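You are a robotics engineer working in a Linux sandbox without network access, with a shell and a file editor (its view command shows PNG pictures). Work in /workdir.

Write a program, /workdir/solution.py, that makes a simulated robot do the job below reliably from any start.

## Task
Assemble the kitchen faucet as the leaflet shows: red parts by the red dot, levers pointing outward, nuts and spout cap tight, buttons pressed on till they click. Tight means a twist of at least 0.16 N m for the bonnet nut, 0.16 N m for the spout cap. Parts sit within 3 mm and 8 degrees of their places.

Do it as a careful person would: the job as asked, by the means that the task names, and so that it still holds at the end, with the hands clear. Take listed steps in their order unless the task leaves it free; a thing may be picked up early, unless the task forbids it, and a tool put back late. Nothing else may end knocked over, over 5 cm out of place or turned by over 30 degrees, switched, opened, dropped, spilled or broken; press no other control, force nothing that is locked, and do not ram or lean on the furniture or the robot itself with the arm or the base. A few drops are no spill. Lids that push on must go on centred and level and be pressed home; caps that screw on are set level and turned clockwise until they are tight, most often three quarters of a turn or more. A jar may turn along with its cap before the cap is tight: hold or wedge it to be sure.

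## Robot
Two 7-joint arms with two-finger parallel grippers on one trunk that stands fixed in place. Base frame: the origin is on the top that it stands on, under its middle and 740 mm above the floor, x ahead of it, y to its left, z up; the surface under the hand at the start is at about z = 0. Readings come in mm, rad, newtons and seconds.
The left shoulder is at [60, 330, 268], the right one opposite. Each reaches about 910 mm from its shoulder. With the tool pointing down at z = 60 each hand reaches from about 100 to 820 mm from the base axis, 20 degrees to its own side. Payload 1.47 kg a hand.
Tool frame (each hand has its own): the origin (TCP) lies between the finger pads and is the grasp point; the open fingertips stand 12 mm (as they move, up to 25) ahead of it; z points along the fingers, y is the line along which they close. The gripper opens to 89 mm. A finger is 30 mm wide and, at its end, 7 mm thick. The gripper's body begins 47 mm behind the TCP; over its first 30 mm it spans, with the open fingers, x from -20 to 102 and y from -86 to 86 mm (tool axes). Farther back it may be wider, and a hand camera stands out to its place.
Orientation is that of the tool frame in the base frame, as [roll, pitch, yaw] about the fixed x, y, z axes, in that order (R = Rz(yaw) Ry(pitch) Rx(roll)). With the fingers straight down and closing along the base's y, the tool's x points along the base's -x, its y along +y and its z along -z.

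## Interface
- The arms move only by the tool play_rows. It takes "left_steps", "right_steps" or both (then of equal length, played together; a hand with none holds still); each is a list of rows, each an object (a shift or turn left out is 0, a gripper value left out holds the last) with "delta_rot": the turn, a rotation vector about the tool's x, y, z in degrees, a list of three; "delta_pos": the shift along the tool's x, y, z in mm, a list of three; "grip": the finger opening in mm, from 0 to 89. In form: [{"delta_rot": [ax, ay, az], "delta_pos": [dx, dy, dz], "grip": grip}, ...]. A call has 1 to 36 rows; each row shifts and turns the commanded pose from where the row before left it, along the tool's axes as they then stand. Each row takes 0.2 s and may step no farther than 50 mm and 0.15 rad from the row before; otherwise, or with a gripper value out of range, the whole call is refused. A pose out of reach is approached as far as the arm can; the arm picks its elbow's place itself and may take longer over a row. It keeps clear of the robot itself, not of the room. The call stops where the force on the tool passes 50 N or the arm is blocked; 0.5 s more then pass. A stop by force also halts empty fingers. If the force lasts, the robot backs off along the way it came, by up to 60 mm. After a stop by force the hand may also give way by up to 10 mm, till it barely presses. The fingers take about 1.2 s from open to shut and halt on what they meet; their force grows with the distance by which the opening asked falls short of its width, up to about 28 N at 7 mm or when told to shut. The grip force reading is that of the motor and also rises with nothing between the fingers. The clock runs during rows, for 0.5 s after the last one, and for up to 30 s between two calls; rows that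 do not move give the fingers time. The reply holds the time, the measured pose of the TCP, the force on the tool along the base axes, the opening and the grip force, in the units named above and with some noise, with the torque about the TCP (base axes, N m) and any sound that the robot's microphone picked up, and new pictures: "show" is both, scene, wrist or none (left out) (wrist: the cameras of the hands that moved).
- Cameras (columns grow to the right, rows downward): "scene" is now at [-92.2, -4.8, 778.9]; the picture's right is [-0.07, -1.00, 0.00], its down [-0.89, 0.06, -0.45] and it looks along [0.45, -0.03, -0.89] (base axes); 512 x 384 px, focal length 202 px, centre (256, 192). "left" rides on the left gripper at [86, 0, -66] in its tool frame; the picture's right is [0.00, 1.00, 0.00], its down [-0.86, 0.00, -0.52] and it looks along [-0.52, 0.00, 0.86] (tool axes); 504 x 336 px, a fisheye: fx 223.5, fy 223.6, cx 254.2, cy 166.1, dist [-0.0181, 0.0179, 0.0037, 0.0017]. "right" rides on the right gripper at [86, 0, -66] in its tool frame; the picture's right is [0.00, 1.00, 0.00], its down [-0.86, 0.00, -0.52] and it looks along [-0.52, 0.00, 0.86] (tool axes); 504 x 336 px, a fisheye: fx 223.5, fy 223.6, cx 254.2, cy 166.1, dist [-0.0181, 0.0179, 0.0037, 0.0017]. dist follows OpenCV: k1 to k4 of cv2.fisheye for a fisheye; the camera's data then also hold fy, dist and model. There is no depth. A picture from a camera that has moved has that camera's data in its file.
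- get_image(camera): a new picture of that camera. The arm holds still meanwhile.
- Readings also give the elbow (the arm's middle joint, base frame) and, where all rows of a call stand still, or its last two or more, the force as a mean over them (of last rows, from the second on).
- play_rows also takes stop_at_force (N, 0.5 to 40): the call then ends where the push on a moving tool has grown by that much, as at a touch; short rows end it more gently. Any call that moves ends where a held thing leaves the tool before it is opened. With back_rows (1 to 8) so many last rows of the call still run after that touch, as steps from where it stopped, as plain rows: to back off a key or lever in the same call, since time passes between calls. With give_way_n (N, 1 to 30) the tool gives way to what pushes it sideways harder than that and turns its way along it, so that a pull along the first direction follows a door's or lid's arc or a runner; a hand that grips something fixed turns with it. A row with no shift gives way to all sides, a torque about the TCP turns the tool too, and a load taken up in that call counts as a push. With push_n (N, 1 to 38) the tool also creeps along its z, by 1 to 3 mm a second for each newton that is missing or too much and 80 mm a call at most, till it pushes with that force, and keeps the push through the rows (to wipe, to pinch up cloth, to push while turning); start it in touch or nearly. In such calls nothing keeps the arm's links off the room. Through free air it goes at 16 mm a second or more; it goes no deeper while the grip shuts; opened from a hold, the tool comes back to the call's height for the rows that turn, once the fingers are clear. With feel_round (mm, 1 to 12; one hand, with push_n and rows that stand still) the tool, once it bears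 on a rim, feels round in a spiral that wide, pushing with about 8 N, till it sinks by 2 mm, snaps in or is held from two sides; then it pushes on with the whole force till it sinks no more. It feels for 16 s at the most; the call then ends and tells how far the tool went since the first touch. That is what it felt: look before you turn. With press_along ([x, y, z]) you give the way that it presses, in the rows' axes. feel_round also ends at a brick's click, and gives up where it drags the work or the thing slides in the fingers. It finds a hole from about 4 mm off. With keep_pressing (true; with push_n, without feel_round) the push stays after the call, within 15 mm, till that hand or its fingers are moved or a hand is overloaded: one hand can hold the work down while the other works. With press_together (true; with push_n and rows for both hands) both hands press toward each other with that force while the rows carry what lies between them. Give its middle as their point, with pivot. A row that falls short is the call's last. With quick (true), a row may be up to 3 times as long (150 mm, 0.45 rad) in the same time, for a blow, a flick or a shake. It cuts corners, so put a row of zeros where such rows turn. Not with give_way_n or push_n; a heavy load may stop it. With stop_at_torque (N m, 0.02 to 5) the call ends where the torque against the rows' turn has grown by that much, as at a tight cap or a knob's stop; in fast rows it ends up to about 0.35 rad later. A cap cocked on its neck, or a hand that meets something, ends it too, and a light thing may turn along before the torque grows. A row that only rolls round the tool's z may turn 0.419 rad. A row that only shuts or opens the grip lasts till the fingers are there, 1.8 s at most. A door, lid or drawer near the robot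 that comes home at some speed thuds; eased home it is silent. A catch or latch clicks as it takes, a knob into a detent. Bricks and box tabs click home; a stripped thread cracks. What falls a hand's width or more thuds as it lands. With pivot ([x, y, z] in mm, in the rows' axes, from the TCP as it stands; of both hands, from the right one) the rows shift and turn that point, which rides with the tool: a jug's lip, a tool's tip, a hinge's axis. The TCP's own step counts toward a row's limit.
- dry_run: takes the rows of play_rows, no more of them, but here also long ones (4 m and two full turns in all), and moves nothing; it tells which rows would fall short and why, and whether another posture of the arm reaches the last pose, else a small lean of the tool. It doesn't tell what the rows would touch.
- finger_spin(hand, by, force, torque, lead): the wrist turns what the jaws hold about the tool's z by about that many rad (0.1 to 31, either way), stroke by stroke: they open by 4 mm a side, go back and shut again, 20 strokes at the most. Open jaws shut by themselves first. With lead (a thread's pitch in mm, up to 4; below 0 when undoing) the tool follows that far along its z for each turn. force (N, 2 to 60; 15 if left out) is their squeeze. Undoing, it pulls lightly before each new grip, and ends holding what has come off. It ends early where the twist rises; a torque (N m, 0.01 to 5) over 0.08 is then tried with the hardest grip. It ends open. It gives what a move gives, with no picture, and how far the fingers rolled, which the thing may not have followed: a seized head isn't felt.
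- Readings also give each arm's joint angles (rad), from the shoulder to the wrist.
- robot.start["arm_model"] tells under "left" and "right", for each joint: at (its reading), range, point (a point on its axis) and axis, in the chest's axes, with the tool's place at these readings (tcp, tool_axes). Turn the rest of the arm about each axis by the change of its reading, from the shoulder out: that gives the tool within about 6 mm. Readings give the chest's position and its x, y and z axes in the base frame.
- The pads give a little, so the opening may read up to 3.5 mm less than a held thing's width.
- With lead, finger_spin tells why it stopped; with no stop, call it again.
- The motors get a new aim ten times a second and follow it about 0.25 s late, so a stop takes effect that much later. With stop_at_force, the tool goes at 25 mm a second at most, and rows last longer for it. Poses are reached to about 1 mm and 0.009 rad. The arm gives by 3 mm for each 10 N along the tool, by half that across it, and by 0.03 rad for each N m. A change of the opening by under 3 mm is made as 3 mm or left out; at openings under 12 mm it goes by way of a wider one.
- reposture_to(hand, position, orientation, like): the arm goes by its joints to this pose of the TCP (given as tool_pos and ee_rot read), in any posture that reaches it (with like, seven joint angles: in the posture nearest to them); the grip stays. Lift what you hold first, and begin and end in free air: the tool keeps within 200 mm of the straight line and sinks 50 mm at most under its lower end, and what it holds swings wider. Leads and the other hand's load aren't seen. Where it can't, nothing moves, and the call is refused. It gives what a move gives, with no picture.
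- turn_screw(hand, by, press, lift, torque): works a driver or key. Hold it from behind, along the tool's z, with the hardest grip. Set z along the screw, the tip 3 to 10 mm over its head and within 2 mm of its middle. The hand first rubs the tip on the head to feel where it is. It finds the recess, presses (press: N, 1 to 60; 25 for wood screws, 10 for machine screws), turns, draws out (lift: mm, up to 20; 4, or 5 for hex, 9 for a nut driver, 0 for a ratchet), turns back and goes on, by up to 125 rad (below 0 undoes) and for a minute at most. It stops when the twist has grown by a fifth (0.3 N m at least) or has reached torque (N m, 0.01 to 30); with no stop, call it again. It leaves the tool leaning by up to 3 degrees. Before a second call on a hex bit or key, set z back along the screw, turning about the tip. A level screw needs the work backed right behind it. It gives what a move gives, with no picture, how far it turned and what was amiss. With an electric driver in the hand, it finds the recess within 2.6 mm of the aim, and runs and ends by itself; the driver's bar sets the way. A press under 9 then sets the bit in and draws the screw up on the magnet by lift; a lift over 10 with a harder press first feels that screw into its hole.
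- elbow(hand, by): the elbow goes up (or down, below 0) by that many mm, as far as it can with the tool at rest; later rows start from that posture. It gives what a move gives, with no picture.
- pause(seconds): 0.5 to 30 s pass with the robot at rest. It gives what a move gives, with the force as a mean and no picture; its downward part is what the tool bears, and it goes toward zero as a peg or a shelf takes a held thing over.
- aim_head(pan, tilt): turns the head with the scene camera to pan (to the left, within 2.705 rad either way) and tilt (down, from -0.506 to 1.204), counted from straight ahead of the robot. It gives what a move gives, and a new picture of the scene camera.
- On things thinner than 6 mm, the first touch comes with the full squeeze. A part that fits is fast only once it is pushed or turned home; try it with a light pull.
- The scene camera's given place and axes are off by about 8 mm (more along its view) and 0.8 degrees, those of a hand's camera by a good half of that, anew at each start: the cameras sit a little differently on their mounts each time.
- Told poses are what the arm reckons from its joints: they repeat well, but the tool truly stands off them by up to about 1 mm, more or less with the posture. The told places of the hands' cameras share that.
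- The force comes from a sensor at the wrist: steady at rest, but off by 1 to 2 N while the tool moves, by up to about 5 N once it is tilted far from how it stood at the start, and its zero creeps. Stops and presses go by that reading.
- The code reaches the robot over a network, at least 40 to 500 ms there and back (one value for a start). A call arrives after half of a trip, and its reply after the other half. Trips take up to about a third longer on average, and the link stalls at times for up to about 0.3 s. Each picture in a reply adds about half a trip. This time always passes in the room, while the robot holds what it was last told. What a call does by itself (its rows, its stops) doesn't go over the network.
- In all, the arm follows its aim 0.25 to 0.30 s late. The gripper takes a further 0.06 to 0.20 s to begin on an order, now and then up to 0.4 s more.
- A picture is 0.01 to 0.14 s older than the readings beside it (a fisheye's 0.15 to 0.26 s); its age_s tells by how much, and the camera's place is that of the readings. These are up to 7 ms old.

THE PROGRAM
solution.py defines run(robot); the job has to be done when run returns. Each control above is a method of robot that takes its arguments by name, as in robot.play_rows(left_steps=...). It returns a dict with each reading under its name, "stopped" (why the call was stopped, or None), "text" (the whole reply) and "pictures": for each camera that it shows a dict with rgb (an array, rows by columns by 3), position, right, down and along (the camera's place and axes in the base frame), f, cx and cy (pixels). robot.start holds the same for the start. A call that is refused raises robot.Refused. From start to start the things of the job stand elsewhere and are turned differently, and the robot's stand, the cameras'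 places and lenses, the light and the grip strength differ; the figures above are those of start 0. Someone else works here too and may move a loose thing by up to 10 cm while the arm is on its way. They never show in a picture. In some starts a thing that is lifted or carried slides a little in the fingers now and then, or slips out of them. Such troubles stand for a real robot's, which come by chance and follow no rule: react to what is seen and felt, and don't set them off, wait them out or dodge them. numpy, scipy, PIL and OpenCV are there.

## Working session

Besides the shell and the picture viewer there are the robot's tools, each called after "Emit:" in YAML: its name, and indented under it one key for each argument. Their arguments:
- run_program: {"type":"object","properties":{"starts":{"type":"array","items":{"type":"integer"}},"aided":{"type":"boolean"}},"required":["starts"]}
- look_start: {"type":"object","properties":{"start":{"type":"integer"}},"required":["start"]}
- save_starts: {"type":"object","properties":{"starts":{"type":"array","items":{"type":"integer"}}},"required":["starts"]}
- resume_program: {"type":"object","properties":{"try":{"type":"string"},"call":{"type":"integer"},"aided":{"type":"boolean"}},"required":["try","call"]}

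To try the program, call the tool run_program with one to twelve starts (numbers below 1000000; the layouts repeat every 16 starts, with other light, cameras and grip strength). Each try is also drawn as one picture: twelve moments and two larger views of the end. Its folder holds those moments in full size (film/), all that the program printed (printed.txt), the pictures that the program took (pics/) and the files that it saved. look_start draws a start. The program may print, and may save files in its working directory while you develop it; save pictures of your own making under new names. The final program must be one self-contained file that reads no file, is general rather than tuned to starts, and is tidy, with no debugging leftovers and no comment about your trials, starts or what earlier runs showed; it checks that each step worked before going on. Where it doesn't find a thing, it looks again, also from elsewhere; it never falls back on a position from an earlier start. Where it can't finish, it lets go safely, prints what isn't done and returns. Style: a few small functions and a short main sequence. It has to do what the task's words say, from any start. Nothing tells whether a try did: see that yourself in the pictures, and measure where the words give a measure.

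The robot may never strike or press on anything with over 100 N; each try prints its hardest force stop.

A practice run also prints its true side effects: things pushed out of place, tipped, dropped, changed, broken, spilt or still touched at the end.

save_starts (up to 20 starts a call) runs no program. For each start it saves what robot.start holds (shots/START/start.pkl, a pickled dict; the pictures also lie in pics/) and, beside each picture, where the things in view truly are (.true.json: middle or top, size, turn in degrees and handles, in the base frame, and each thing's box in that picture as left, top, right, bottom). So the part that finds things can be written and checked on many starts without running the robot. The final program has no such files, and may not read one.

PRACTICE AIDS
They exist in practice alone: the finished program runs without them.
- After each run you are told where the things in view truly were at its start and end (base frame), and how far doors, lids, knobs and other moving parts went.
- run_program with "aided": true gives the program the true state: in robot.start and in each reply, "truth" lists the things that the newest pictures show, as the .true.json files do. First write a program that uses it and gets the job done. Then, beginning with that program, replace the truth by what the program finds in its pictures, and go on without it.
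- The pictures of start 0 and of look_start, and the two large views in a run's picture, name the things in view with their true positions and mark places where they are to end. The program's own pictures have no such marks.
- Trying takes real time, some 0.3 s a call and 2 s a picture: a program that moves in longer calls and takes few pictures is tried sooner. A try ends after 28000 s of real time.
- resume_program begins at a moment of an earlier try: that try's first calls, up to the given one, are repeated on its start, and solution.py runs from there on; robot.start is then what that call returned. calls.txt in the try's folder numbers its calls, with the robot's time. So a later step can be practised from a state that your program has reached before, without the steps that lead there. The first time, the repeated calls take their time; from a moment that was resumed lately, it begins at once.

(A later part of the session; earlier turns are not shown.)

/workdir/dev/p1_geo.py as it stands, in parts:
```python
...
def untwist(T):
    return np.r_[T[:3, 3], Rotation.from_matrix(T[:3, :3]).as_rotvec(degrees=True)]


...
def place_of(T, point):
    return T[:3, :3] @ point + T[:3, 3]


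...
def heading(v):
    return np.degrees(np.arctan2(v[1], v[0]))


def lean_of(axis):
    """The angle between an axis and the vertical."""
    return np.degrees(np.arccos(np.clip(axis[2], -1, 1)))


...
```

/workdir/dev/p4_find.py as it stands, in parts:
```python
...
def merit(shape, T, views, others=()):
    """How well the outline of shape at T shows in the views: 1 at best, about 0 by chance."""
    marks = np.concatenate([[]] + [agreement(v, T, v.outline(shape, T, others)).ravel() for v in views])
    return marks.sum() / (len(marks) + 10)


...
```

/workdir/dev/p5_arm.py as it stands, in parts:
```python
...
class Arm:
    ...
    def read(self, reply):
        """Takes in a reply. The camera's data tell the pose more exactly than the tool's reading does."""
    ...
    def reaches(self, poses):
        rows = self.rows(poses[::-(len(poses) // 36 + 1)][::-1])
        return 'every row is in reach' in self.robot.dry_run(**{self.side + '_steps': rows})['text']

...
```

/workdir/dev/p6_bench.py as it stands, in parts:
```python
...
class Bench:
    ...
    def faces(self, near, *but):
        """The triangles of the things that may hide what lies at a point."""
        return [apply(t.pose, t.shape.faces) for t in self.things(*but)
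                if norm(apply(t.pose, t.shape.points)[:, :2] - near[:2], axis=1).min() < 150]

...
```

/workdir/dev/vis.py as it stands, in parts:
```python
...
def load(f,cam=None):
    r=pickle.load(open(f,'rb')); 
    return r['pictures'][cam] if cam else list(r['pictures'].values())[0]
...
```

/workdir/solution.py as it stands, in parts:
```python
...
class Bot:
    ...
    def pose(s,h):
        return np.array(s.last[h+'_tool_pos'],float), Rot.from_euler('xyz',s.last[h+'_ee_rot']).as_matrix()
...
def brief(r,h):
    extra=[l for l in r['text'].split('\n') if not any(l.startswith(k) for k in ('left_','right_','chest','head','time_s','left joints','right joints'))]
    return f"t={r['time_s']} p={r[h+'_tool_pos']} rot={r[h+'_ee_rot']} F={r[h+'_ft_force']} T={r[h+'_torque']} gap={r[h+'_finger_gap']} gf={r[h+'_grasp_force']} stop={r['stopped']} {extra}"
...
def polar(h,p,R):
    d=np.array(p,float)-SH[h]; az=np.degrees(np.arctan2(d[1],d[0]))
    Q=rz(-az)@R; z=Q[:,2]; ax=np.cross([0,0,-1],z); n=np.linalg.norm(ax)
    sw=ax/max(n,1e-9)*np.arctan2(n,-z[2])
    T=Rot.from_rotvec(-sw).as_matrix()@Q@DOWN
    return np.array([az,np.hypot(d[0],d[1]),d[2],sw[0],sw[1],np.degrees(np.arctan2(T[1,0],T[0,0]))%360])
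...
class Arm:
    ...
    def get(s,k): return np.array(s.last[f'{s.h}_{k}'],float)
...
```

```bash
cd /workdir/dev; cat p8_fit.py; cat tools.py; cat t16.py; cat t14.py
```

```text
# ---------------------------------------------------------------- fitting a part

TWIST = 0.24
PITCH = 1.6


def aim(bench, arm, kind, seat, held):
    """Lines the held part up over its seat by sight; returns the tool's pose at the seat, and the hold."""
    for _ in range(4):
        view = arm.look()
        held = check_hold(arm, kind, held, view)
        cover = [apply(view.tool @ held, kind.shape.faces)]
        faucet = refine(bench.faucet.shape, bench.faucet.pose, [view], [1.5, 1.5, 0.7, 0, 0, 0.2], others=cover)
        goal = faucet @ seat @ inv(held)
        over = shift(z=kind.clear - kind.seated) @ goal
        error = untwist(inv(arm.pose) @ over)
        if norm(error[:2]) < 0.6 and norm(error[3:]) < 1:
            break
        arm.move(over)
    return goal, held


def lower(arm, kind, goal):
    """Lets the part down onto its seat, feeling for the way in where it catches; tells whether it got there."""
    short = 4.5 * (kind is RING)
    gate, end = shift(z=kind.gate - kind.seated + 4) @ goal, shift(z=short or -2.5) @ goal
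    if arm.move(gate, 5, stop_at_force=6):
        arm.move(end, 2.5, stop_at_force=6)
    for _ in range(2):
        if arm.pose[2, 3] - goal[2, 3] > short + 2.2:
            arm.play([arm.pose] * 3, push_n=8, feel_round=4)
    return arm.pose[2, 3] - goal[2, 3] <= short + 2.2


def insert(bench, arm, kind, seat, held):
    """Carries the held part to the faucet and sets it in its seat; returns the seat as it was taken, and the hold."""
    def effort(T):
        tool = bench.faucet.pose @ T @ inv(held)
        return abs(arm.polar(tool)[5] - 290) / 5 + arm.strain(tool) if kind in (NUT, CAP) else arm.strain(tool)

    load, points = apply(held, kind.shape.points), bench.points(bench.faucet)
    for seat in sorted(seatings(kind, seat), key=effort):
        tool = bench.faucet.pose @ seat @ inv(held)
        if (effort(seat) < np.inf and clearance(tool, hand_boxes(kind.width + 12), points) > 8
                and bench.travel(arm, shift(z=kind.clear - kind.seated) @ tool, load=load)):
            break
    else:
        raise Trouble(f'no way to bring the {kind.name} to its seat')
    for _ in range(3):
        goal, held = aim(bench, arm, kind, seat, held)
        if lower(arm, kind, goal):
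            return seat, held
        arm.move(shift(z=kind.clear - kind.seated + goal[2, 3] - arm.pose[2, 3]) @ arm.pose, 10)
    raise Trouble(f'the {kind.name} does not go in')


def roll(arm, axis, angle, lead=0.0, **options):
    """Turns the hand about its own axis, clockwise from above, following a thread of that lead."""
    count = int(abs(angle) / 23.5) + 1
    step = shift(z=lead * angle / 360 / count) @ turn(z=angle / count)
    return arm.play([arm.pose @ np.linalg.matrix_power(step, i + 1) for i in range(count)], **options)


def screw(arm, kind, axis):
    """Runs the nut or cap down its thread in long strokes, then tightens it to TWIST."""
    def centre():
        arm.move(shift(*axis[:2], arm.pose[2, 3]) @ turn(z=heading(-arm.pose[:3, 0])) @ DOWN)

    if norm(arm.pose[:2, 3] - axis[:2]) > 2 or lean_of(-arm.pose[:3, 2]) > 2:
        arm.grip(kind.width + 14)
        centre()
        close_on(arm, kind)
    left = 990
    while left > 0:
        stroke = min(left, arm.polar(arm.pose)[5] - 45)
        left = left - stroke if roll(arm, axis, stroke, PITCH, stop_at_torque=0.1) else 0
        arm.grip(kind.width + 14)
        roll(arm, axis, -60 * ((315 - arm.polar(arm.pose)[5]) // 60))
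        centre()
        close_on(arm, kind)
    for _ in range(4):
        arm.call('finger_spin', hand=arm.side, by=4.0, force=60, torque=TWIST, lead=PITCH)
        if 'rose to the torque' in (arm.reply['stopped'] or ''):
            return
    raise Trouble(f'the {kind.name} does not get tight')


def click(arm, kind, goal):
    """Presses the button on: while holding it, and if that is not enough with the shut fingertips."""
    arm.move(arm.pose @ shift(z=9), 1, stop_at_force=26)
    for force in 30, 40:
        if 'snap' not in arm.reply['text']:
            above = shift(*goal[:2, 3], goal[2, 3] + 13 - kind.band[0]) @ turn(z=heading(-arm.pose[:3, 0])) @ DOWN
            arm.move(arm.pose @ shift(z=-1), grip=kind.width + 14)
            arm.move(shift(z=8) @ above)
            arm.grip(0)
            arm.move(shift(z=-16) @ above, 1, stop_at_force=force)
    if 'snap' not in arm.reply['text']:
        raise Trouble(f'the {kind.name} does not click')


def inspect(bench, arm, kind, seat):
    """Lets go, rises, and makes sure by sight that the part is in its seat."""
    opening = max(arm.gap, kind.width + 12) if arm.gap > 3 else 0
    arm.grip(opening)
    arm.move(shift(z=max(30, kind.clear + 30 - arm.pose[2, 3])) @ arm.pose, 15)
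    arm.grip(70)
    view = arm.look()
    faucet = refine(bench.faucet.shape, bench.faucet.pose, [view], [1.5, 1.5, 0.7, 0, 0, 0.2])
    others = [apply(faucet, bench.faucet.shape.faces)]
    spread = [0.4, 0.4, 4, 0, 0, {60: 15, 360: 5}.get(kind.period, 0)]
    T = seek(kind.shape, faucet @ seat, [view], spread, others=others)
    return inv(faucet) @ T, merit(kind.shape, T, [view], others)


def fit(bench, kind, seat):
    arm, held = fetch(bench, kind, bench.faucet.pose @ seat)
    seat, held = insert(bench, arm, kind, seat, held)
    if kind in (NUT, CAP):
        screw(arm, kind, (arm.pose @ held)[:3, 3])
        seat = shift(z=-4.5) @ seat
    if kind in BUTTONS.values():
        click(arm, kind, arm.pose @ shift(*held[:2, 3]))
        seat = shift(z=-1) @ seat
    found, score = inspect(bench, arm, kind, seat)
    bench.faucet.shape = bench.faucet.shape.joined(kind.shape, seat @ turn(z=untwist(inv(seat) @ found)[5]))


def steps():
    """The leaflet's steps: each part's kind, and its seat in the faucet's frame."""
    hot, cold, post = shift(0, SOCKET_Y), shift(0, -SOCKET_Y), np.eye(4)
    order = [(CARTRIDGES['red'], hot), (CARTRIDGES['blue'], cold), (NUT, hot), (NUT, cold), (BELL, hot), (BELL, cold),
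             (DIVERTER, post), (RING, post), (SPOUT, turn(z=181)), (CAP, post),
             (LEVER, hot @ turn(z=90)), (LEVER, cold @ turn(z=-90)), (BUTTONS['red'], hot), (BUTTONS['blue'], cold)]
    return [(kind, shift(z=kind.seated) @ seat) for kind, seat in order]


def run(robot):
    bench, todo = Bench(robot), steps()
    bench.survey()
    bench.find_faucet()
    bench.find_fixtures()
    bench.study_faucet()
    bench.find_parts([kind for kind, _ in todo])
    troubles = 0
    while todo and troubles < 4:
        try:
            fit(bench, *todo[0])
            print('fitted:', todo.pop(0)[0].name)
        except Trouble as trouble:
            print(trouble)
            troubles += 1
            for arm in bench.arms:
                arm.grip(min(arm.gap + 15, 89))
                arm.move(arm.pose @ shift(z=-40), 15)
            bench.survey()
            bench.find_fixtures()
            bench.find_parts([kind for kind, _ in todo])
    for arm in bench.arms:
        bench.park(arm)
import pickle,glob,time,sys
for f in ('p1_geo','p2_view','p3_things','p4_find','p5_arm','p6_bench','p7_take','p8_fit'): exec(open(f'/workdir/dev/{f}.py').read())
np.set_printoptions(precision=2,suppress=True,linewidth=200)
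def mount(x): return twist(np.r_[x[:3],np.degrees(np.array(x[3:])/100)])
M0=pickle.load(open('/workdir/dev/M0.pkl','rb'))
def LV(f,M=M0):
    r=pickle.load(open(f if f[0]=='/' else f'/workdir/runs/{f}.pkl','rb')); h,p=list(r['pictures'].items())[0]
    v=View(p,M[h],r.get(h+'_finger_gap',89)); v.hand=h; v.reply=r; return v
def draw(v,items,size=360,zoom=None,centre=None,text='',others=()):
    pts=[v.project(T,v.outline(s,T,others)[:,0]) for s,T in items]
    allp=np.concatenate(pts) if pts else np.zeros((0,2))
    if centre is None: centre=(allp.min(0)+allp.max(0))/2 if len(allp) else np.array([252,168])
    if zoom is None: zoom=min(8,size/(np.ptp(allp,axis=0).max()+16)) if len(allp) else 1
    w,h=(size,size) if np.isscalar(size) else size
    A=np.array([[-zoom,0,w/2+zoom*centre[0]],[0,-zoom,h/2+zoom*centre[1]]])
    im=cv2.warpAffine(np.ascontiguousarray(v.picture['rgb']),A,(w,h),flags=cv2.INTER_CUBIC)
    for u in allp@A[:,:2].T+A[:,2]: cv2.circle(im,(int(u[0]*16),int(u[1]*16)),12,(0,255,0),-1,cv2.LINE_AA,4)
    cv2.putText(im,text,(3,14),0,0.45,(255,255,0),1)
    return im
def grid(ims,cols,out='/workdir/dev/m.png'):
    ims=list(ims)
    while len(ims)%cols: ims.append(ims[0]*0)
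    cv2.imwrite(out,np.vstack([np.hstack(ims[i:i+cols]) for i in range(0,len(ims),cols)])[...,::-1])
def dimfit(make,d0,groups,sig=1.5,reaches=(3,2,1.5,1.2),cams=None):
    """make(d)->list of lofts; groups: list of [T,views,spread]; cams: dict hand->mount to be refined"""
    keys=list(d0); d=dict(d0); keys=[k for k in keys if not k.startswith('_')]
    for reach in reaches:
        S=Shape(*make(d)); rows=[]
        dS=[]
        for k in keys:
            dS.append(Shape(*make({**d,k:d[k]+1e-5})).edges)
            if dS[-1].shape!=S.edges.shape: dS[-1]=Shape(*make({**d,k:d[k]-1e-5})).edges; dS[-1]=2*S.edges-dS[-1]
        D=np.array([(e[:,0]-S.edges[:,0])/1e-5 for e in dS]).reshape(len(keys),-1,3)
        from scipy.spatial import cKDTree
        tree=cKDTree(S.edges[:,:2].reshape(-1,6))
        obs=[]
        for g,(T,views,spread) in enumerate(groups):
            for v in views:
                e=v.outline(S,T); idx=tree.query(e.reshape(-1,6))[1]
                obs.append((g,v,e,D[:,idx],nearest_edges(v,T,e,reach)))
        nk=len(keys); hands=list(cams or [])
        base={h:cams[h].copy() for h in hands}
        def poses(x): return [shift(*T[:3,3])@twist(x[nk+6*g:nk+6*g+6]*np.array(s))@shift(*-T[:3,3])@T for g,(T,_,s) in enumerate(groups)]
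        def f(x):
            Ts=poses(x); out=[x*0.3]
            for i,h in enumerate(hands): cams[h][:]=base[h]@twist(x[len(x)-6*i-6:len(x)-6*i]*[3,3,3,.5,.5,.5])
            for g,v,e,Dg,(uv,n,w) in obs:
                m=((v.project(Ts[g],e[:,0]+np.tensordot(x[:nk]*sig,Dg,1))-uv)*n).sum(1)
                out.append(m*np.sqrt(w/(1+abs(m)*4/reach)**1.5))
            return np.concatenate(out)
        x=least_squares(f,np.zeros(nk+6*len(groups)+6*len(hands)),max_nfev=10).x; f(x)
        for k,dx in zip(keys,x): d[k]+=dx*sig
        for g,T in zip(groups,poses(x)): g[0]=T
    print({k:round(float(v),2) for k,v in d.items()})
    return Shape(*make(d))
def rundir(s): return f'/workdir/runs/{"007" if s<4 else "008"}_start{s}/'
def SV(s):
    M={'left':np.eye(4),'right':np.eye(4)}
    return [LV(rundir(s)+f'sv_{h}{i}.pkl',M) for h in ('right','left') for i in range(7)]
def TR(s): return [t for k,t in sorted(pickle.load(open(rundir(s)+'truth.pkl','rb')).items(),key=lambda kv:kv[0][1][1])]
def CV(s):
    F,a,b=pickle.load(open(f'/workdir/dev/cal{s}.pkl','rb')); M={'right':a,'left':b}
    return F,[LV(rundir(s)+f'sv_{h}{i}.pkl',M) for h in ('right','left') for i in range(7)],M
from t14 import *
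class FA(Arm):
    def __init__(s,side): s.side,s.outward=side,1 if side=='left' else -1; s.base=shift(60,330*s.outward)
for s in map(int,sys.argv[1:]):
    b=FB(); b.arms=FA('right'),FA('left'); b.faucet=Thing(FAUCET,pickle.load(open(f'cal{s}.pkl','rb'))[0])
    fx,ps=pickle.load(open(f'world{s}.pkl','rb'))
    b.fixtures=[Thing([LEAFLET,RACK,STAND][i],T) for T,i in fx]; b.parts=[Thing(ALLK[i].shape,T,ALLK[i]) for T,i in ps]
    out=f'{s}:'; t=time.time()
    for kind,seat in steps():
        P=[p for p in b.parts if p.kind is kind]
        if not P: out+=f' NO {kind.name}'; continue
        seat=b.faucet.pose@seat; p=min(P,key=lambda p:norm(p.middle-seat[:3,3]))
        G=grasps(b,p,seat,(0,)); tag=''
        if not G: G=grasps(b,p,seat,(-15,15,-25,25,-35,35,-45,45,-55,55)); tag='LEAN'
        if G:
            arm,g,o=G[0]; q=arm.polar(p.pose@g); st=arm.strain(p.pose@g); room=room_for(p,g,b.points(p))[0]; off=inv(g)[0,3]
            if tag or st>3 or room<4.4 or abs(off)>1: out+=f'\n   {kind.name} {p.middle[:2].round()} {tag} n={len(G)} {arm.side} r={q[1]:.0f} lean={norm(q[3:5]):.0f} roll={q[5]:.0f} strain={st:.1f} room={room:.1f} off={off:.0f}'
        else: out+=f'\n   {kind.name} {p.middle.round()} NONE'
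        b.parts.remove(p)
    print(out,f' [{time.time()-t:.0f}s]',flush=True)
from tools import *
class FB(Bench):
    def __init__(s): s.trunk,s.faucet=Thing(TRUNK,np.eye(4)),None; s.fixtures,s.parts,s.views=[],[],[]
ALLK=[*CARTRIDGES.values(),NUT,NUT,BELL,BELL,DIVERTER,RING,SPOUT,CAP,LEVER,LEVER,*BUTTONS.values()]
if __name__=='__main__':
  for s in map(int,sys.argv[1:]):
    b=FB(); F,b.views,M=CV(s); b.faucet=Thing(FAUCET,F); t=time.time(); tr=TR(s)
    b.find_fixtures(); t1=time.time(); b.find_parts(ALLK); line=f'{s} fix {len(b.fixtures)} parts {len(b.parts)} t {t1-t:.0f} {time.time()-t1:.0f}'
    for p in b.parts:
        near=min(tr,key=lambda t:norm(t['centre']-p.middle)); d=norm(near['centre']-p.middle)
        if d>2.5 or p.kind.name.replace('red','hot').replace('blue','cold') not in near['name']: line+=f' | {p.kind.name} {near["name"]} {d:.1f} {lean_of(p.pose[:3,2]):.0f}'
    print(line,flush=True); pickle.dump(([(f.pose,[LEAFLET,RACK,STAND].index(f.shape)) for f in b.fixtures],[(p.pose,ALLK.index(p.kind)) for p in b.parts]),open(f'world{s}.pkl','wb'))
```

View /workdir/start0/pics/000_scene.png

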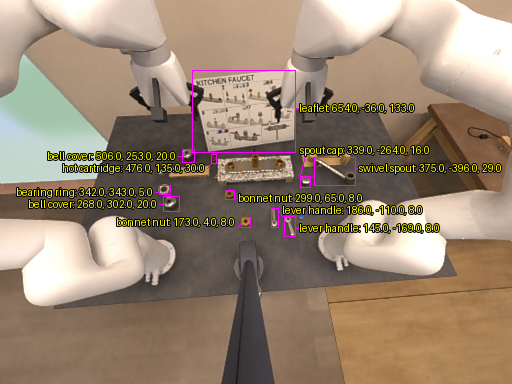

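```bash
cd /workdir; ls runs; ls runs/019*; head -c 1500 runs/019*/calls.txt; cat dev/core0.py | head -80; nproc; free -g; df -h /workdir
```

```text
002_start1
003_start0
004_start0
005_start0
006_start0
007_start0
007_start1
007_start2
007_start3
008_start10
008_start11
008_start12
008_start13
008_start14
008_start15
008_start4
008_start5
008_start6
008_start7
008_start8
008_start9
009_start0
010_start0
011_start0
012_start0
013_start0
014_start0
015_start0
016_start0
017_start0
018_start0
019_start0
calls.txt
film
film.png
hand0.pkl
hand1.pkl
hand2.pkl
hand3.pkl
hand4.pkl
hand5.pkl
pics
printed.txt
solution.py
1 5.8 s play_rows
2 11.8 s play_rows
3 15.7 s play_rows
4 17.9 s play_rows
5 18.8 s play_rows
6 19.7 s play_rows
7 23.1 s play_rows
8 24.0 s play_rows
9 24.9 s play_rows
10 26.5 s play_rows
11 27.4 s play_rows
12 28.5 s play_rows
13 30.1 s play_rows
14 31.0 s play_rows
15 31.9 s play_rows
16 37.9 s play_rows
17 38.8 s play_rows
18 39.7 s play_rows
19 44.5 s play_rows
20 45.4 s play_rows
21 46.3 s play_rows
class Arm:
    def __init__(s,robot,h):
        s.r=robot; s.h=h; s.last=robot.start; s.sync()
    def get(s,k): return np.array(s.last[f'{s.h}_{k}'],float)
    def sync(s): s.p=s.get('tool_pos'); s.R=Rot.from_euler('xyz',s.get('ee_rot')).as_matrix()
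    def play(s,poses,grip=None,**k):
        while poses:
            part,poses=poses[:36],poses[36:]
            kk=dict(k)
            if poses: kk.pop('show',None)
            s.last=s.r.play_rows(**{s.h+'_steps':torows((s.p,s.R),part,grip)},**kk)
            s.p,s.R=part[-1]
            if s.last['stopped'] or 'out of reach' in s.last['text'] or 'push_n' in k or 'give_way_n' in k:
                s.sync(); break
        return s.last
    def go(s,p,R,**k): return s.play(arc(s.h,(s.p,s.R),(np.array(p,float),R)),**k)
    def line(s,p,R=None,step=40,**k):
        p=np.array(p,float); R=s.R if R is None else R
        rv=Rot.from_matrix(s.R.T@R).as_rotvec()
        n=int(max(1,np.ceil(np.linalg.norm(p-s.p)/step),np.ceil(np.linalg.norm(rv)/0.13)))
        return s.play([(s.p+(p-s.p)*i/n,s.R@Rot.from_rotvec(rv*i/n).as_matrix()) for i in range(1,n+1)],**k)
    def z(s,z,**k): return s.line([s.p[0],s.p[1],z],**k)
    def grip(s,g,**k): return s.play([(s.p,s.R)],grip=g,**k)
    def say(s,tag): print(tag,brief(s.last,s.h))
    def keep(s,tag,name=None):
        s.play([(s.p,s.R)],show='wrist'); pickle.dump(s.last,open(tag+'.pkl','wb'))
        if name: print('   truth',[(t['centre'],t['yaw'],t['tilt']) for t in s.last.get('truth',[]) if t['name']==name])
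PARK={'left':(np.array([90,700,340.]),rz(85+180)@DOWN),'right':(np.array([90,-700,340.]),rz(-85+180)@DOWN)}
def bestyaw(h,p,yaw,period):
    d=np.array(p)-SH[h]; az=np.degrees(np.arctan2(d[1],d[0]))
    return min((yaw+period*k for k in range(-12,13)),key=lambda y:abs(y-az-180))
def pick(a,xy,z,yaw,opening,tag,zt=230):
    a.z(max(zt,a.p[2])); a.go([*xy,zt],rz(yaw)@DOWN,grip=opening)
    a.z(z+30); a.z(z,step=10,stop_at_force=8); a.grip(0); a.say(tag+' shut'); a.z(zt); a.keep(tag+'_held')
def side(a,t,tag,name=None,yaw=180,elev=25,dist=190):
    R=rz(yaw)@ry(elev-58.9)@DOWN
    a.z(230); a.go(np.array(t,float)-R@AL*dist-R@CAM+[0,0,0],R,grip=89); a.keep(tag,name); a.z(260)
POST=np.array([400,-49.7]); HOT=POST+[0,101.6]; COLD=POST-[0,101.6]
def roll(a,deg,step,dz=0,**k):
    n=int(np.ceil(abs(deg)/step))
    return a.play([(a.p+[0,0,dz*i/n],rz(-deg*i/n)@a.R) for i in range(1,n+1)],**k)
def say(a,tag): print(tag,a.last['time_s'],a.get('tool_pos'),a.get('ft_force'),a.get('torque'),a.get('finger_gap'),(a.last['stopped'] or '')[:70],[l for l in a.last['text'].split('\n') if 'sound' in l or 'went since' in l or 'heard' in l])
Arm.say=say
def put(a,xy,z0,z1,tag,name,yaw=180,opening=60,feel=None):
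    a.go([*xy,max(z0,200)],rz(yaw)@DOWN); a.sync(); a.line([*xy,z0]); a.keep(tag+'_over')
    a.z(z1,step=4,stop_at_force=6); a.say(tag+' down'); a.keep(tag+'_down',name)
    if feel and a.p[2]>feel:
        a.play([(a.p,a.R)]*3,push_n=8,feel_round=4); a.say(tag+' feel'); a.keep(tag+'_feel',name)
    if opening: a.grip(opening); a.z(230); a.keep(tag+'_done',name)
2
               total        used        free      shared  buff/cache   available
Mem:               3           0           3           0           0           3
Swap:              0           0           0
Filesystem      Size  Used Avail Use% Mounted on
/dev/vda        252G  2.2G   79G   3% /
```

```bash
cd /workdir; ls runs/019*/pics | head; cat runs/019*/pics/$(ls runs/019*/pics | grep json | head -1); python3 -c "
import pickle
r=pickle.load(open('runs/019_start0/hand0.pkl','rb'))
for k,v in r.items():
    if k!='pictures': print(k, repr(v)[:900])
print({k:(v if k!='rgb' else v.shape) for k,v in list(r['pictures'].values())[0].items()})
"
```

```text
000_left.json
000_left.png
000_right.json
000_right.png
000_scene.json
000_scene.png
009_left.json
009_left.png
013_left.json
013_left.png
{"position": [268.0, 167.3, 451.8], "right": [0.0003, 1.0, 0.0004], "down": [0.8561, -0.0005, 0.5168], "along": [0.5168, 0.0002, -0.8561], "f": 223.5, "cx": 254.2, "cy": 166.1, "fy": 223.6, "dist": [-0.0181, 0.0179, 0.0037, 0.0017], "model": "fisheye", "age_s": 0.167}stopped None
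text "time_s: 19.7\nleft_tool_pos: [330.0, 190.3, 311.3]\nleft_ee_rot: [3.136, 0.868, 1.568]\nleft_ft_force: [-0.1, 0.2, -0.4]\nleft_mean force: [-0.11, 0.34, -0.23]\nleft_torque: [-0.11, -0.1, 0.01]\nleft_finger_gap: 88.8\nleft_grasp_force: 0.1\nleft_joint angles: [-0.023, -0.71, -0.099, 2.604, 0.81, 1.415, 1.269]\nleft_elbow: [-90.9, 332.1, 523.9]\nright_tool_pos: [329.7, -120.0, 299.8]\nright_ee_rot: [-3.14, 0.0, 0.0]\nright_ft_force: [0.2, 0.0, 0.0]\nright_mean force: [0.11, -0.05, -0.12]\nright_torque: [0.0, 0.02, 0.0]\nright_finger_gap: 88.8\nright_grasp_force: 0.1\nright_joint angles: [0.243, -0.501, 0.335, 2.276, 0.164, 1.346, 0.501]\nright_elbow: [-38.9, -336.9, 548.9]\nleft joints allow a turn about the tool's z of: [5.76, -1.92]\nchest position: [0.1, -0.2, 267.7]\nchest axes: [[1.0, 0.0, 0.0], [0.0, 1.0, 0.0], [0.0, 0.0, 1.0]]\nhead pan, tilt: [-0.07, 1.1]"
time_s 19.7
left_tool_pos [330.0, 190.3, 311.3]
left_ee_rot [3.136, 0.868, 1.568]
left_ft_force [-0.1, 0.2, -0.4]
left_mean force [-0.11, 0.34, -0.23]
left_torque [-0.11, -0.1, 0.01]
left_finger_gap 88.8
left_grasp_force 0.1
left_joint angles [-0.023, -0.71, -0.099, 2.604, 0.81, 1.415, 1.269]
left_elbow [-90.9, 332.1, 523.9]
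right_tool_pos [329.7, -120.0, 299.8]
right_ee_rot [-3.14, 0.0, 0.0]
right_ft_force [0.2, 0.0, 0.0]
right_mean force [0.11, -0.05, -0.12]
right_torque [0.0, 0.02, 0.0]
right_finger_gap 88.8
right_grasp_force 0.1
right_joint angles [0.243, -0.501, 0.335, 2.276, 0.164, 1.346, 0.501]
right_elbow [-38.9, -336.9, 548.9]
left joints allow a turn about the tool's z of [5.76, -1.92]
chest position [0.1, -0.2, 267.7]
chest axes [[1.0, 0.0, 0.0], [0.0, 1.0, 0.0], [0.0, 0.0, 1.0]]
head pan, tilt [-0.07, 1.1]
truth [{'name': 'hot cartridge', 'centre': [476.0, 135.0, 30.0], 'size': [24.0, 24.0, 60.0], 'yaw': 133.0, 'tilt': 0, 'foot_top_z': [0.0, 60.0]}, {'name': 'bell cover', 'centre': [268.0, 302.0, 20.0], 'size': [51.0, 51.0, 40.0], 'yaw': 67.0, 'tilt': 0, 'foot_top_z': [0.0, 40.0]}, {'name': 'lever handle', 'centre': [186.0, -110.0, 8.0], 'size': [79.0, 26.0, 16.0], 'yaw': -4.0, 'tilt': 0, 'foot_top_z': [0.0, 16.0]}, {'name': 'cold cartridge', 'centre': [489.0, -53.0, 30.0], 'size': [24.0, 24.0, 60.0], 'yaw': -104.0, 'tilt': 0, 'foot_top_z': [0.0, 60.0]}, {'name': 'bell cover', 'centre': [506.0, 253.0, 20.0], 'size': [51.0, 51.0, 40.0], 'yaw': 169.0, 'tilt': 0, 'foot_top_z': [0.0, 40.0]}, {'name': 'lever handle', 'centre': [145.0, -169.0, 8.0], 'size': [79.0, 26.0, 16.0], 'yaw': -169.0, 'tilt': 0, 'foot_top_z': [0.0, 16.0]}, {'name': 'spray diverter', 'centre': [419.0, 362.0, 14.0], 'size': [19.0
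{'position': array([330. , 297.3, 288.4]), 'right': array([1.e+00, 3.e-04, 3.e-03]), 'down': array([-0.003 , -0.1604,  0.9871]), 'along': array([ 8.000e-04, -9.871e-01, -1.604e-01]), 'f': 223.5, 'cx': 254.2, 'cy': 166.1, 'fy': 223.6, 'dist': array([-0.0181,  0.0179,  0.0037,  0.0017]), 'model': 'fisheye', 'age_s': 0.19, 'rgb': (336, 504, 3)}
```

```bash
cd /workdir/dev; cat > suffix.py <<'EOF'


# ======================================================================== dev harness
import pickle as _pk, time as _tm, sys as _sys, traceback as _tb, os as _os, resource as _rs
np.set_printoptions(precision=1, suppress=True, linewidth=220)
_LOG = None
_TAP = None


def log(*a):
    if _LOG:
        print(*a, file=_LOG, flush=True)


class _Tap:
    def __init__(s, robot):
        s.r, s.start, s.Refused, s.n, s.last, s.truth = robot, robot.start, robot.Refused, 0, robot.start, {}
        s.rec = open('rec.pkl', 'wb')
        s.keep('start', {}, robot.start)

    def keep(s, name, kw, rep):
        r = dict(rep)
        r['pictures'] = {k: {**p, 'rgb': cv2.imencode('.png', p['rgb'])[1]} for k, p in rep.get('pictures', {}).items() if k != 'scene' or s.n}
        _pk.dump((name, kw, r), s.rec); s.rec.flush()

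    def __getattr__(s, name):
        def call(**kw):
            f, names = _sys._getframe(1), []
            while f:
                if f.f_code.co_name not in ('call', 'play', '<genexpr>', 'wrapped', 'run', '_run', '<module>', '<listcomp>', '<lambda>') and 'solution' in f.f_code.co_filename + 'solution' * (f.f_globals is globals()): names.append(f.f_code.co_name)
                f = f.f_back
            try:
                rep = getattr(s.r, name)(**kw)
            except s.Refused as e:
                log('REFUSED', name, e); _pk.dump((name, kw, str(e)), s.rec); raise
            s.n += 1
            s.keep(name, kw, rep)
            side = kw.get('hand') or ('left' if 'left_steps' in kw else 'right')
            opts = {k: v for k, v in kw.items() if 'steps' not in k and k != 'hand'}
            where = '>'.join(names[:3][::-1])
            if name == 'dry_run':
                if 'every row is in reach' not in rep['text']: log(f'   #{s.n} dry {side[0]} {where}: {rep["text"][:260]!r}')
                return rep
            s.last = rep
            if side + '_tool_pos' not in rep:
                log(f'#{s.n} {name} {opts}'); return rep
            extra = [l for l in rep['text'].split('\n') if not l.startswith(('left_', 'right_', 'time_s', 'chest', 'head pan', 'left joints', 'right joints')) and l.strip()]
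            rows = kw.get(side + '_steps', [])
            e = rep[side + '_ee_rot']
            log(f'#{s.n} t={rep["time_s"]:.0f} {side[0].upper()} {where} {name if name != "play_rows" else len(rows)} {opts or ""} p={np.array(rep[side + "_tool_pos"])} yaw={np.degrees(e[2]):.0f} '
                f'F={np.array(rep[side + "_ft_force"])} Tz={rep[side + "_torque"][2]} g={rep[side + "_finger_gap"]}', ' | '.join(extra)[:330])
            return rep
        return call


def _truth(name, near):
    name = {'red': 'hot', 'blue': 'cold'}.get(name.split()[0], '') + ' ' + name.split()[-1]
    T = [t for t in _TAP.last.get('truth', []) if all(w in t['name'] for w in name.split())]
    if not T:
        return ''
    t = min(T, key=lambda t: norm(np.array(t['centre']) - near))
    return f'truth {t["centre"]} yaw {t.get("yaw")} tilt {t.get("tilt")} err {near - t["centre"]}'


def _say(kind, T):
    m = place_of(T, kind.shape.middle)
    return f'{kind.name} at {m} yaw {heading(T[:3, 0]):.0f} lean {lean_of(T[:3, 2]):.0f} ' + _truth(kind.name, m)


def _wrap(owner, name, after=None, before=None):
    space = globals() if owner is None else None
    if (space is not None and name not in space) or (space is None and not hasattr(owner, name)):
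        return
    f = space[name] if space is not None else getattr(owner, name)

    def wrapped(*a, **k):
        t = _tm.process_time()
        if before: before(*a, **k)
        r = f(*a, **k)
        try:
            log(f'  = {name} [{_tm.process_time() - t:.1f}s]', after(r, *a, **k) if after else '')
        except Exception as e:
            log('  = ', name, 'log failed', repr(e))
        return r
    if space is not None: space[name] = wrapped
    else: setattr(owner, name, wrapped)


exec(open('/workdir/dev/hooks.py').read())
_run = run


def run(robot):
    global _LOG, _TAP
    _LOG = open('log.txt', 'w')
    _TAP = _Tap(robot)
    try:
        _run(_TAP)
    except Exception:
        log(_tb.format_exc()); print(_tb.format_exc()[-900:])
    print('cpu', round(_tm.process_time()), 'mem', _rs.getrusage(0).ru_maxrss // 1024, 'calls', _TAP.n)
EOF
cat > hooks.py <<'EOF'
_wrap(Bench, 'find_faucet', lambda r, b: f'{untwist(b.faucet.pose)}')
_wrap(Bench, 'study_faucet', lambda r, b: f'{untwist(b.faucet.pose)} mounts {[untwist(a.mount) for a in b.arms]}')
_wrap(Bench, 'find_fixtures', lambda r, b: f'{[untwist(f.pose)[[0, 1, 5]] for f in b.fixtures]}')
_wrap(Bench, 'find_parts', lambda r, b, k: ''.join('\n      ' + _say(p.kind, p.pose) for p in b.parts))
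_wrap(None, 'approach', lambda r, b, p, s: f'{r[0].side} polar {r[0].polar(p.pose @ r[1])} part in tool {inv(r[1])[:3, 3]}')
_wrap(None, 'sight', lambda r, b, arm, p: _say(p.kind, p.pose) + f' merit {merit(p.shape, p.pose, [arm.view], b.faces(p.middle, p)):.2f}')
_wrap(None, 'check_hold', lambda r, arm, kind, held, view: f'held {r[:3, 3]} lean {lean_of(-r[:3, 2]):.1f} moved {untwist(inv(held) @ r)} merit {merit(kind.shape, view.tool @ r, [view]):.2f} ' + _say(kind, view.tool @ r))
_wrap(None, 'aim', lambda r, b, arm, kind, seat, held: f'goal {r[0][:3, 3]} part {place_of(r[0] @ r[1], np.zeros(3))}')
_wrap(None, 'lower', lambda r, arm, kind, goal: f'{r} above goal {arm.pose[:3, 3] - goal[:3, 3]}')
_wrap(None, 'inspect', lambda r, b, arm, kind, seat: f'off seat {untwist(inv(seat) @ r[0])} merit {r[1]:.2f} ' + _say(kind, b.faucet.pose @ r[0]))
_wrap(None, 'fit', before=lambda b, kind, seat: log('======== FIT', kind.name))
EOF
cat > mk.sh <<'EOF'
#!/bin/bash
cd /workdir
if [ "$1" = final ]; then cat dev/p[1-8]_*.py > solution.py; else cat dev/p[1-8]_*.py dev/suffix.py > solution.py; fi
python3 -c "exec(open('solution.py').read())" && wc solution.py
EOF
chmod +x mk.sh; for f in p[1-7]_*.py; do tail -c 1 $f | xxd | head -1; done; ./mk.sh
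```

```text
 1184  7403 57592 solution.pybash: xxd: command not found
bash: xxd: command not found
bash: xxd: command not found
bash: xxd: command not found
bash: xxd: command not found
bash: xxd: command not found
bash: xxd: command not found
```

Emit:
run_program:
  starts: [0]
  aided: true

```text
start 0: the program ran to its end; ended at 765 s after 367 calls; force stops 0; side effects: none; picture: runs/020_start0/film.png
truly, at the start (base frame, mm): hot cartridge middle [476.0, 135.0, 30.0], turned 133.0 degrees; bell cover middle [268.0, 302.0, 20.0], turned 67.0 degrees; lever handle middle [186.0, -110.0, 8.0], turned -4.0 degrees; cold cartridge middle [489.0, -53.0, 30.0], turned -104.0 degrees; bell cover middle [506.0, 253.0, 20.0], turned 169.0 degrees; lever handle middle [145.0, -169.0, 8.0], turned -169.0 degrees; spray diverter middle [419.0, 362.0, 14.0], turned -9.0 degrees; bearing ring middle [342.0, 343.0, 5.0], turned 91.0 degrees; swivel spout middle [375.0, -396.0, 29.0], turned 144.0 degrees; bonnet nut middle [173.0, 4.0, 8.0], turned -149.0 degrees; hot button middle [202.0, -262.0, 6.0], turned 75.0 degrees; bonnet nut middle [299.0, 65.0, 8.0], turned 24.0 degrees; cold button middle [178.0, -219.0, 6.0], turned -17.0 degrees; spout cap middle [339.0, -264.0, 16.0], turned 27.0 degrees; leaflet middle [654.0, -36.0, 133.0], turned -83.0 degrees
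truly, at the end (base frame, mm): hot cartridge middle [400.0, 52.0, 93.0], turned 91.0 degrees; bell cover middle [268.0, 302.0, 20.0], turned 67.0 degrees; lever handle middle [186.0, -110.0, 8.0], turned -4.0 degrees; cold cartridge middle [489.0, -53.0, 30.0], turned -103.0 degrees; bell cover middle [506.0, 253.0, 20.0], turned 169.0 degrees; lever handle middle [145.0, -169.0, 8.0], turned -169.0 degrees; spray diverter middle [419.0, 362.0, 14.0], turned -9.0 degrees; bearing ring middle [342.0, 343.0, 5.0], turned 91.0 degrees; swivel spout middle [375.0, -396.0, 29.0], turned 144.0 degrees; bonnet nut middle [173.0, 4.0, 8.0], turned -149.0 degrees; hot button middle [202.0, -262.0, 6.0], turned 75.0 degrees; bonnet nut middle [299.0, 65.0, 8.0], turned 24.0 degrees; cold button middle [178.0, -219.0, 6.0], turned -17.0 degrees; spout cap middle [339.0, -264.0, 16.0], turned 27.0 degrees
the fingers have no proper hold on the red cartridge
fitted: red cartridge
the fingers have no proper hold on the blue cartridge
the fingers have no proper hold on the blue cartridge
the fingers have no proper hold on the blue cartridge
cpu 186 mem 562 calls 367
```

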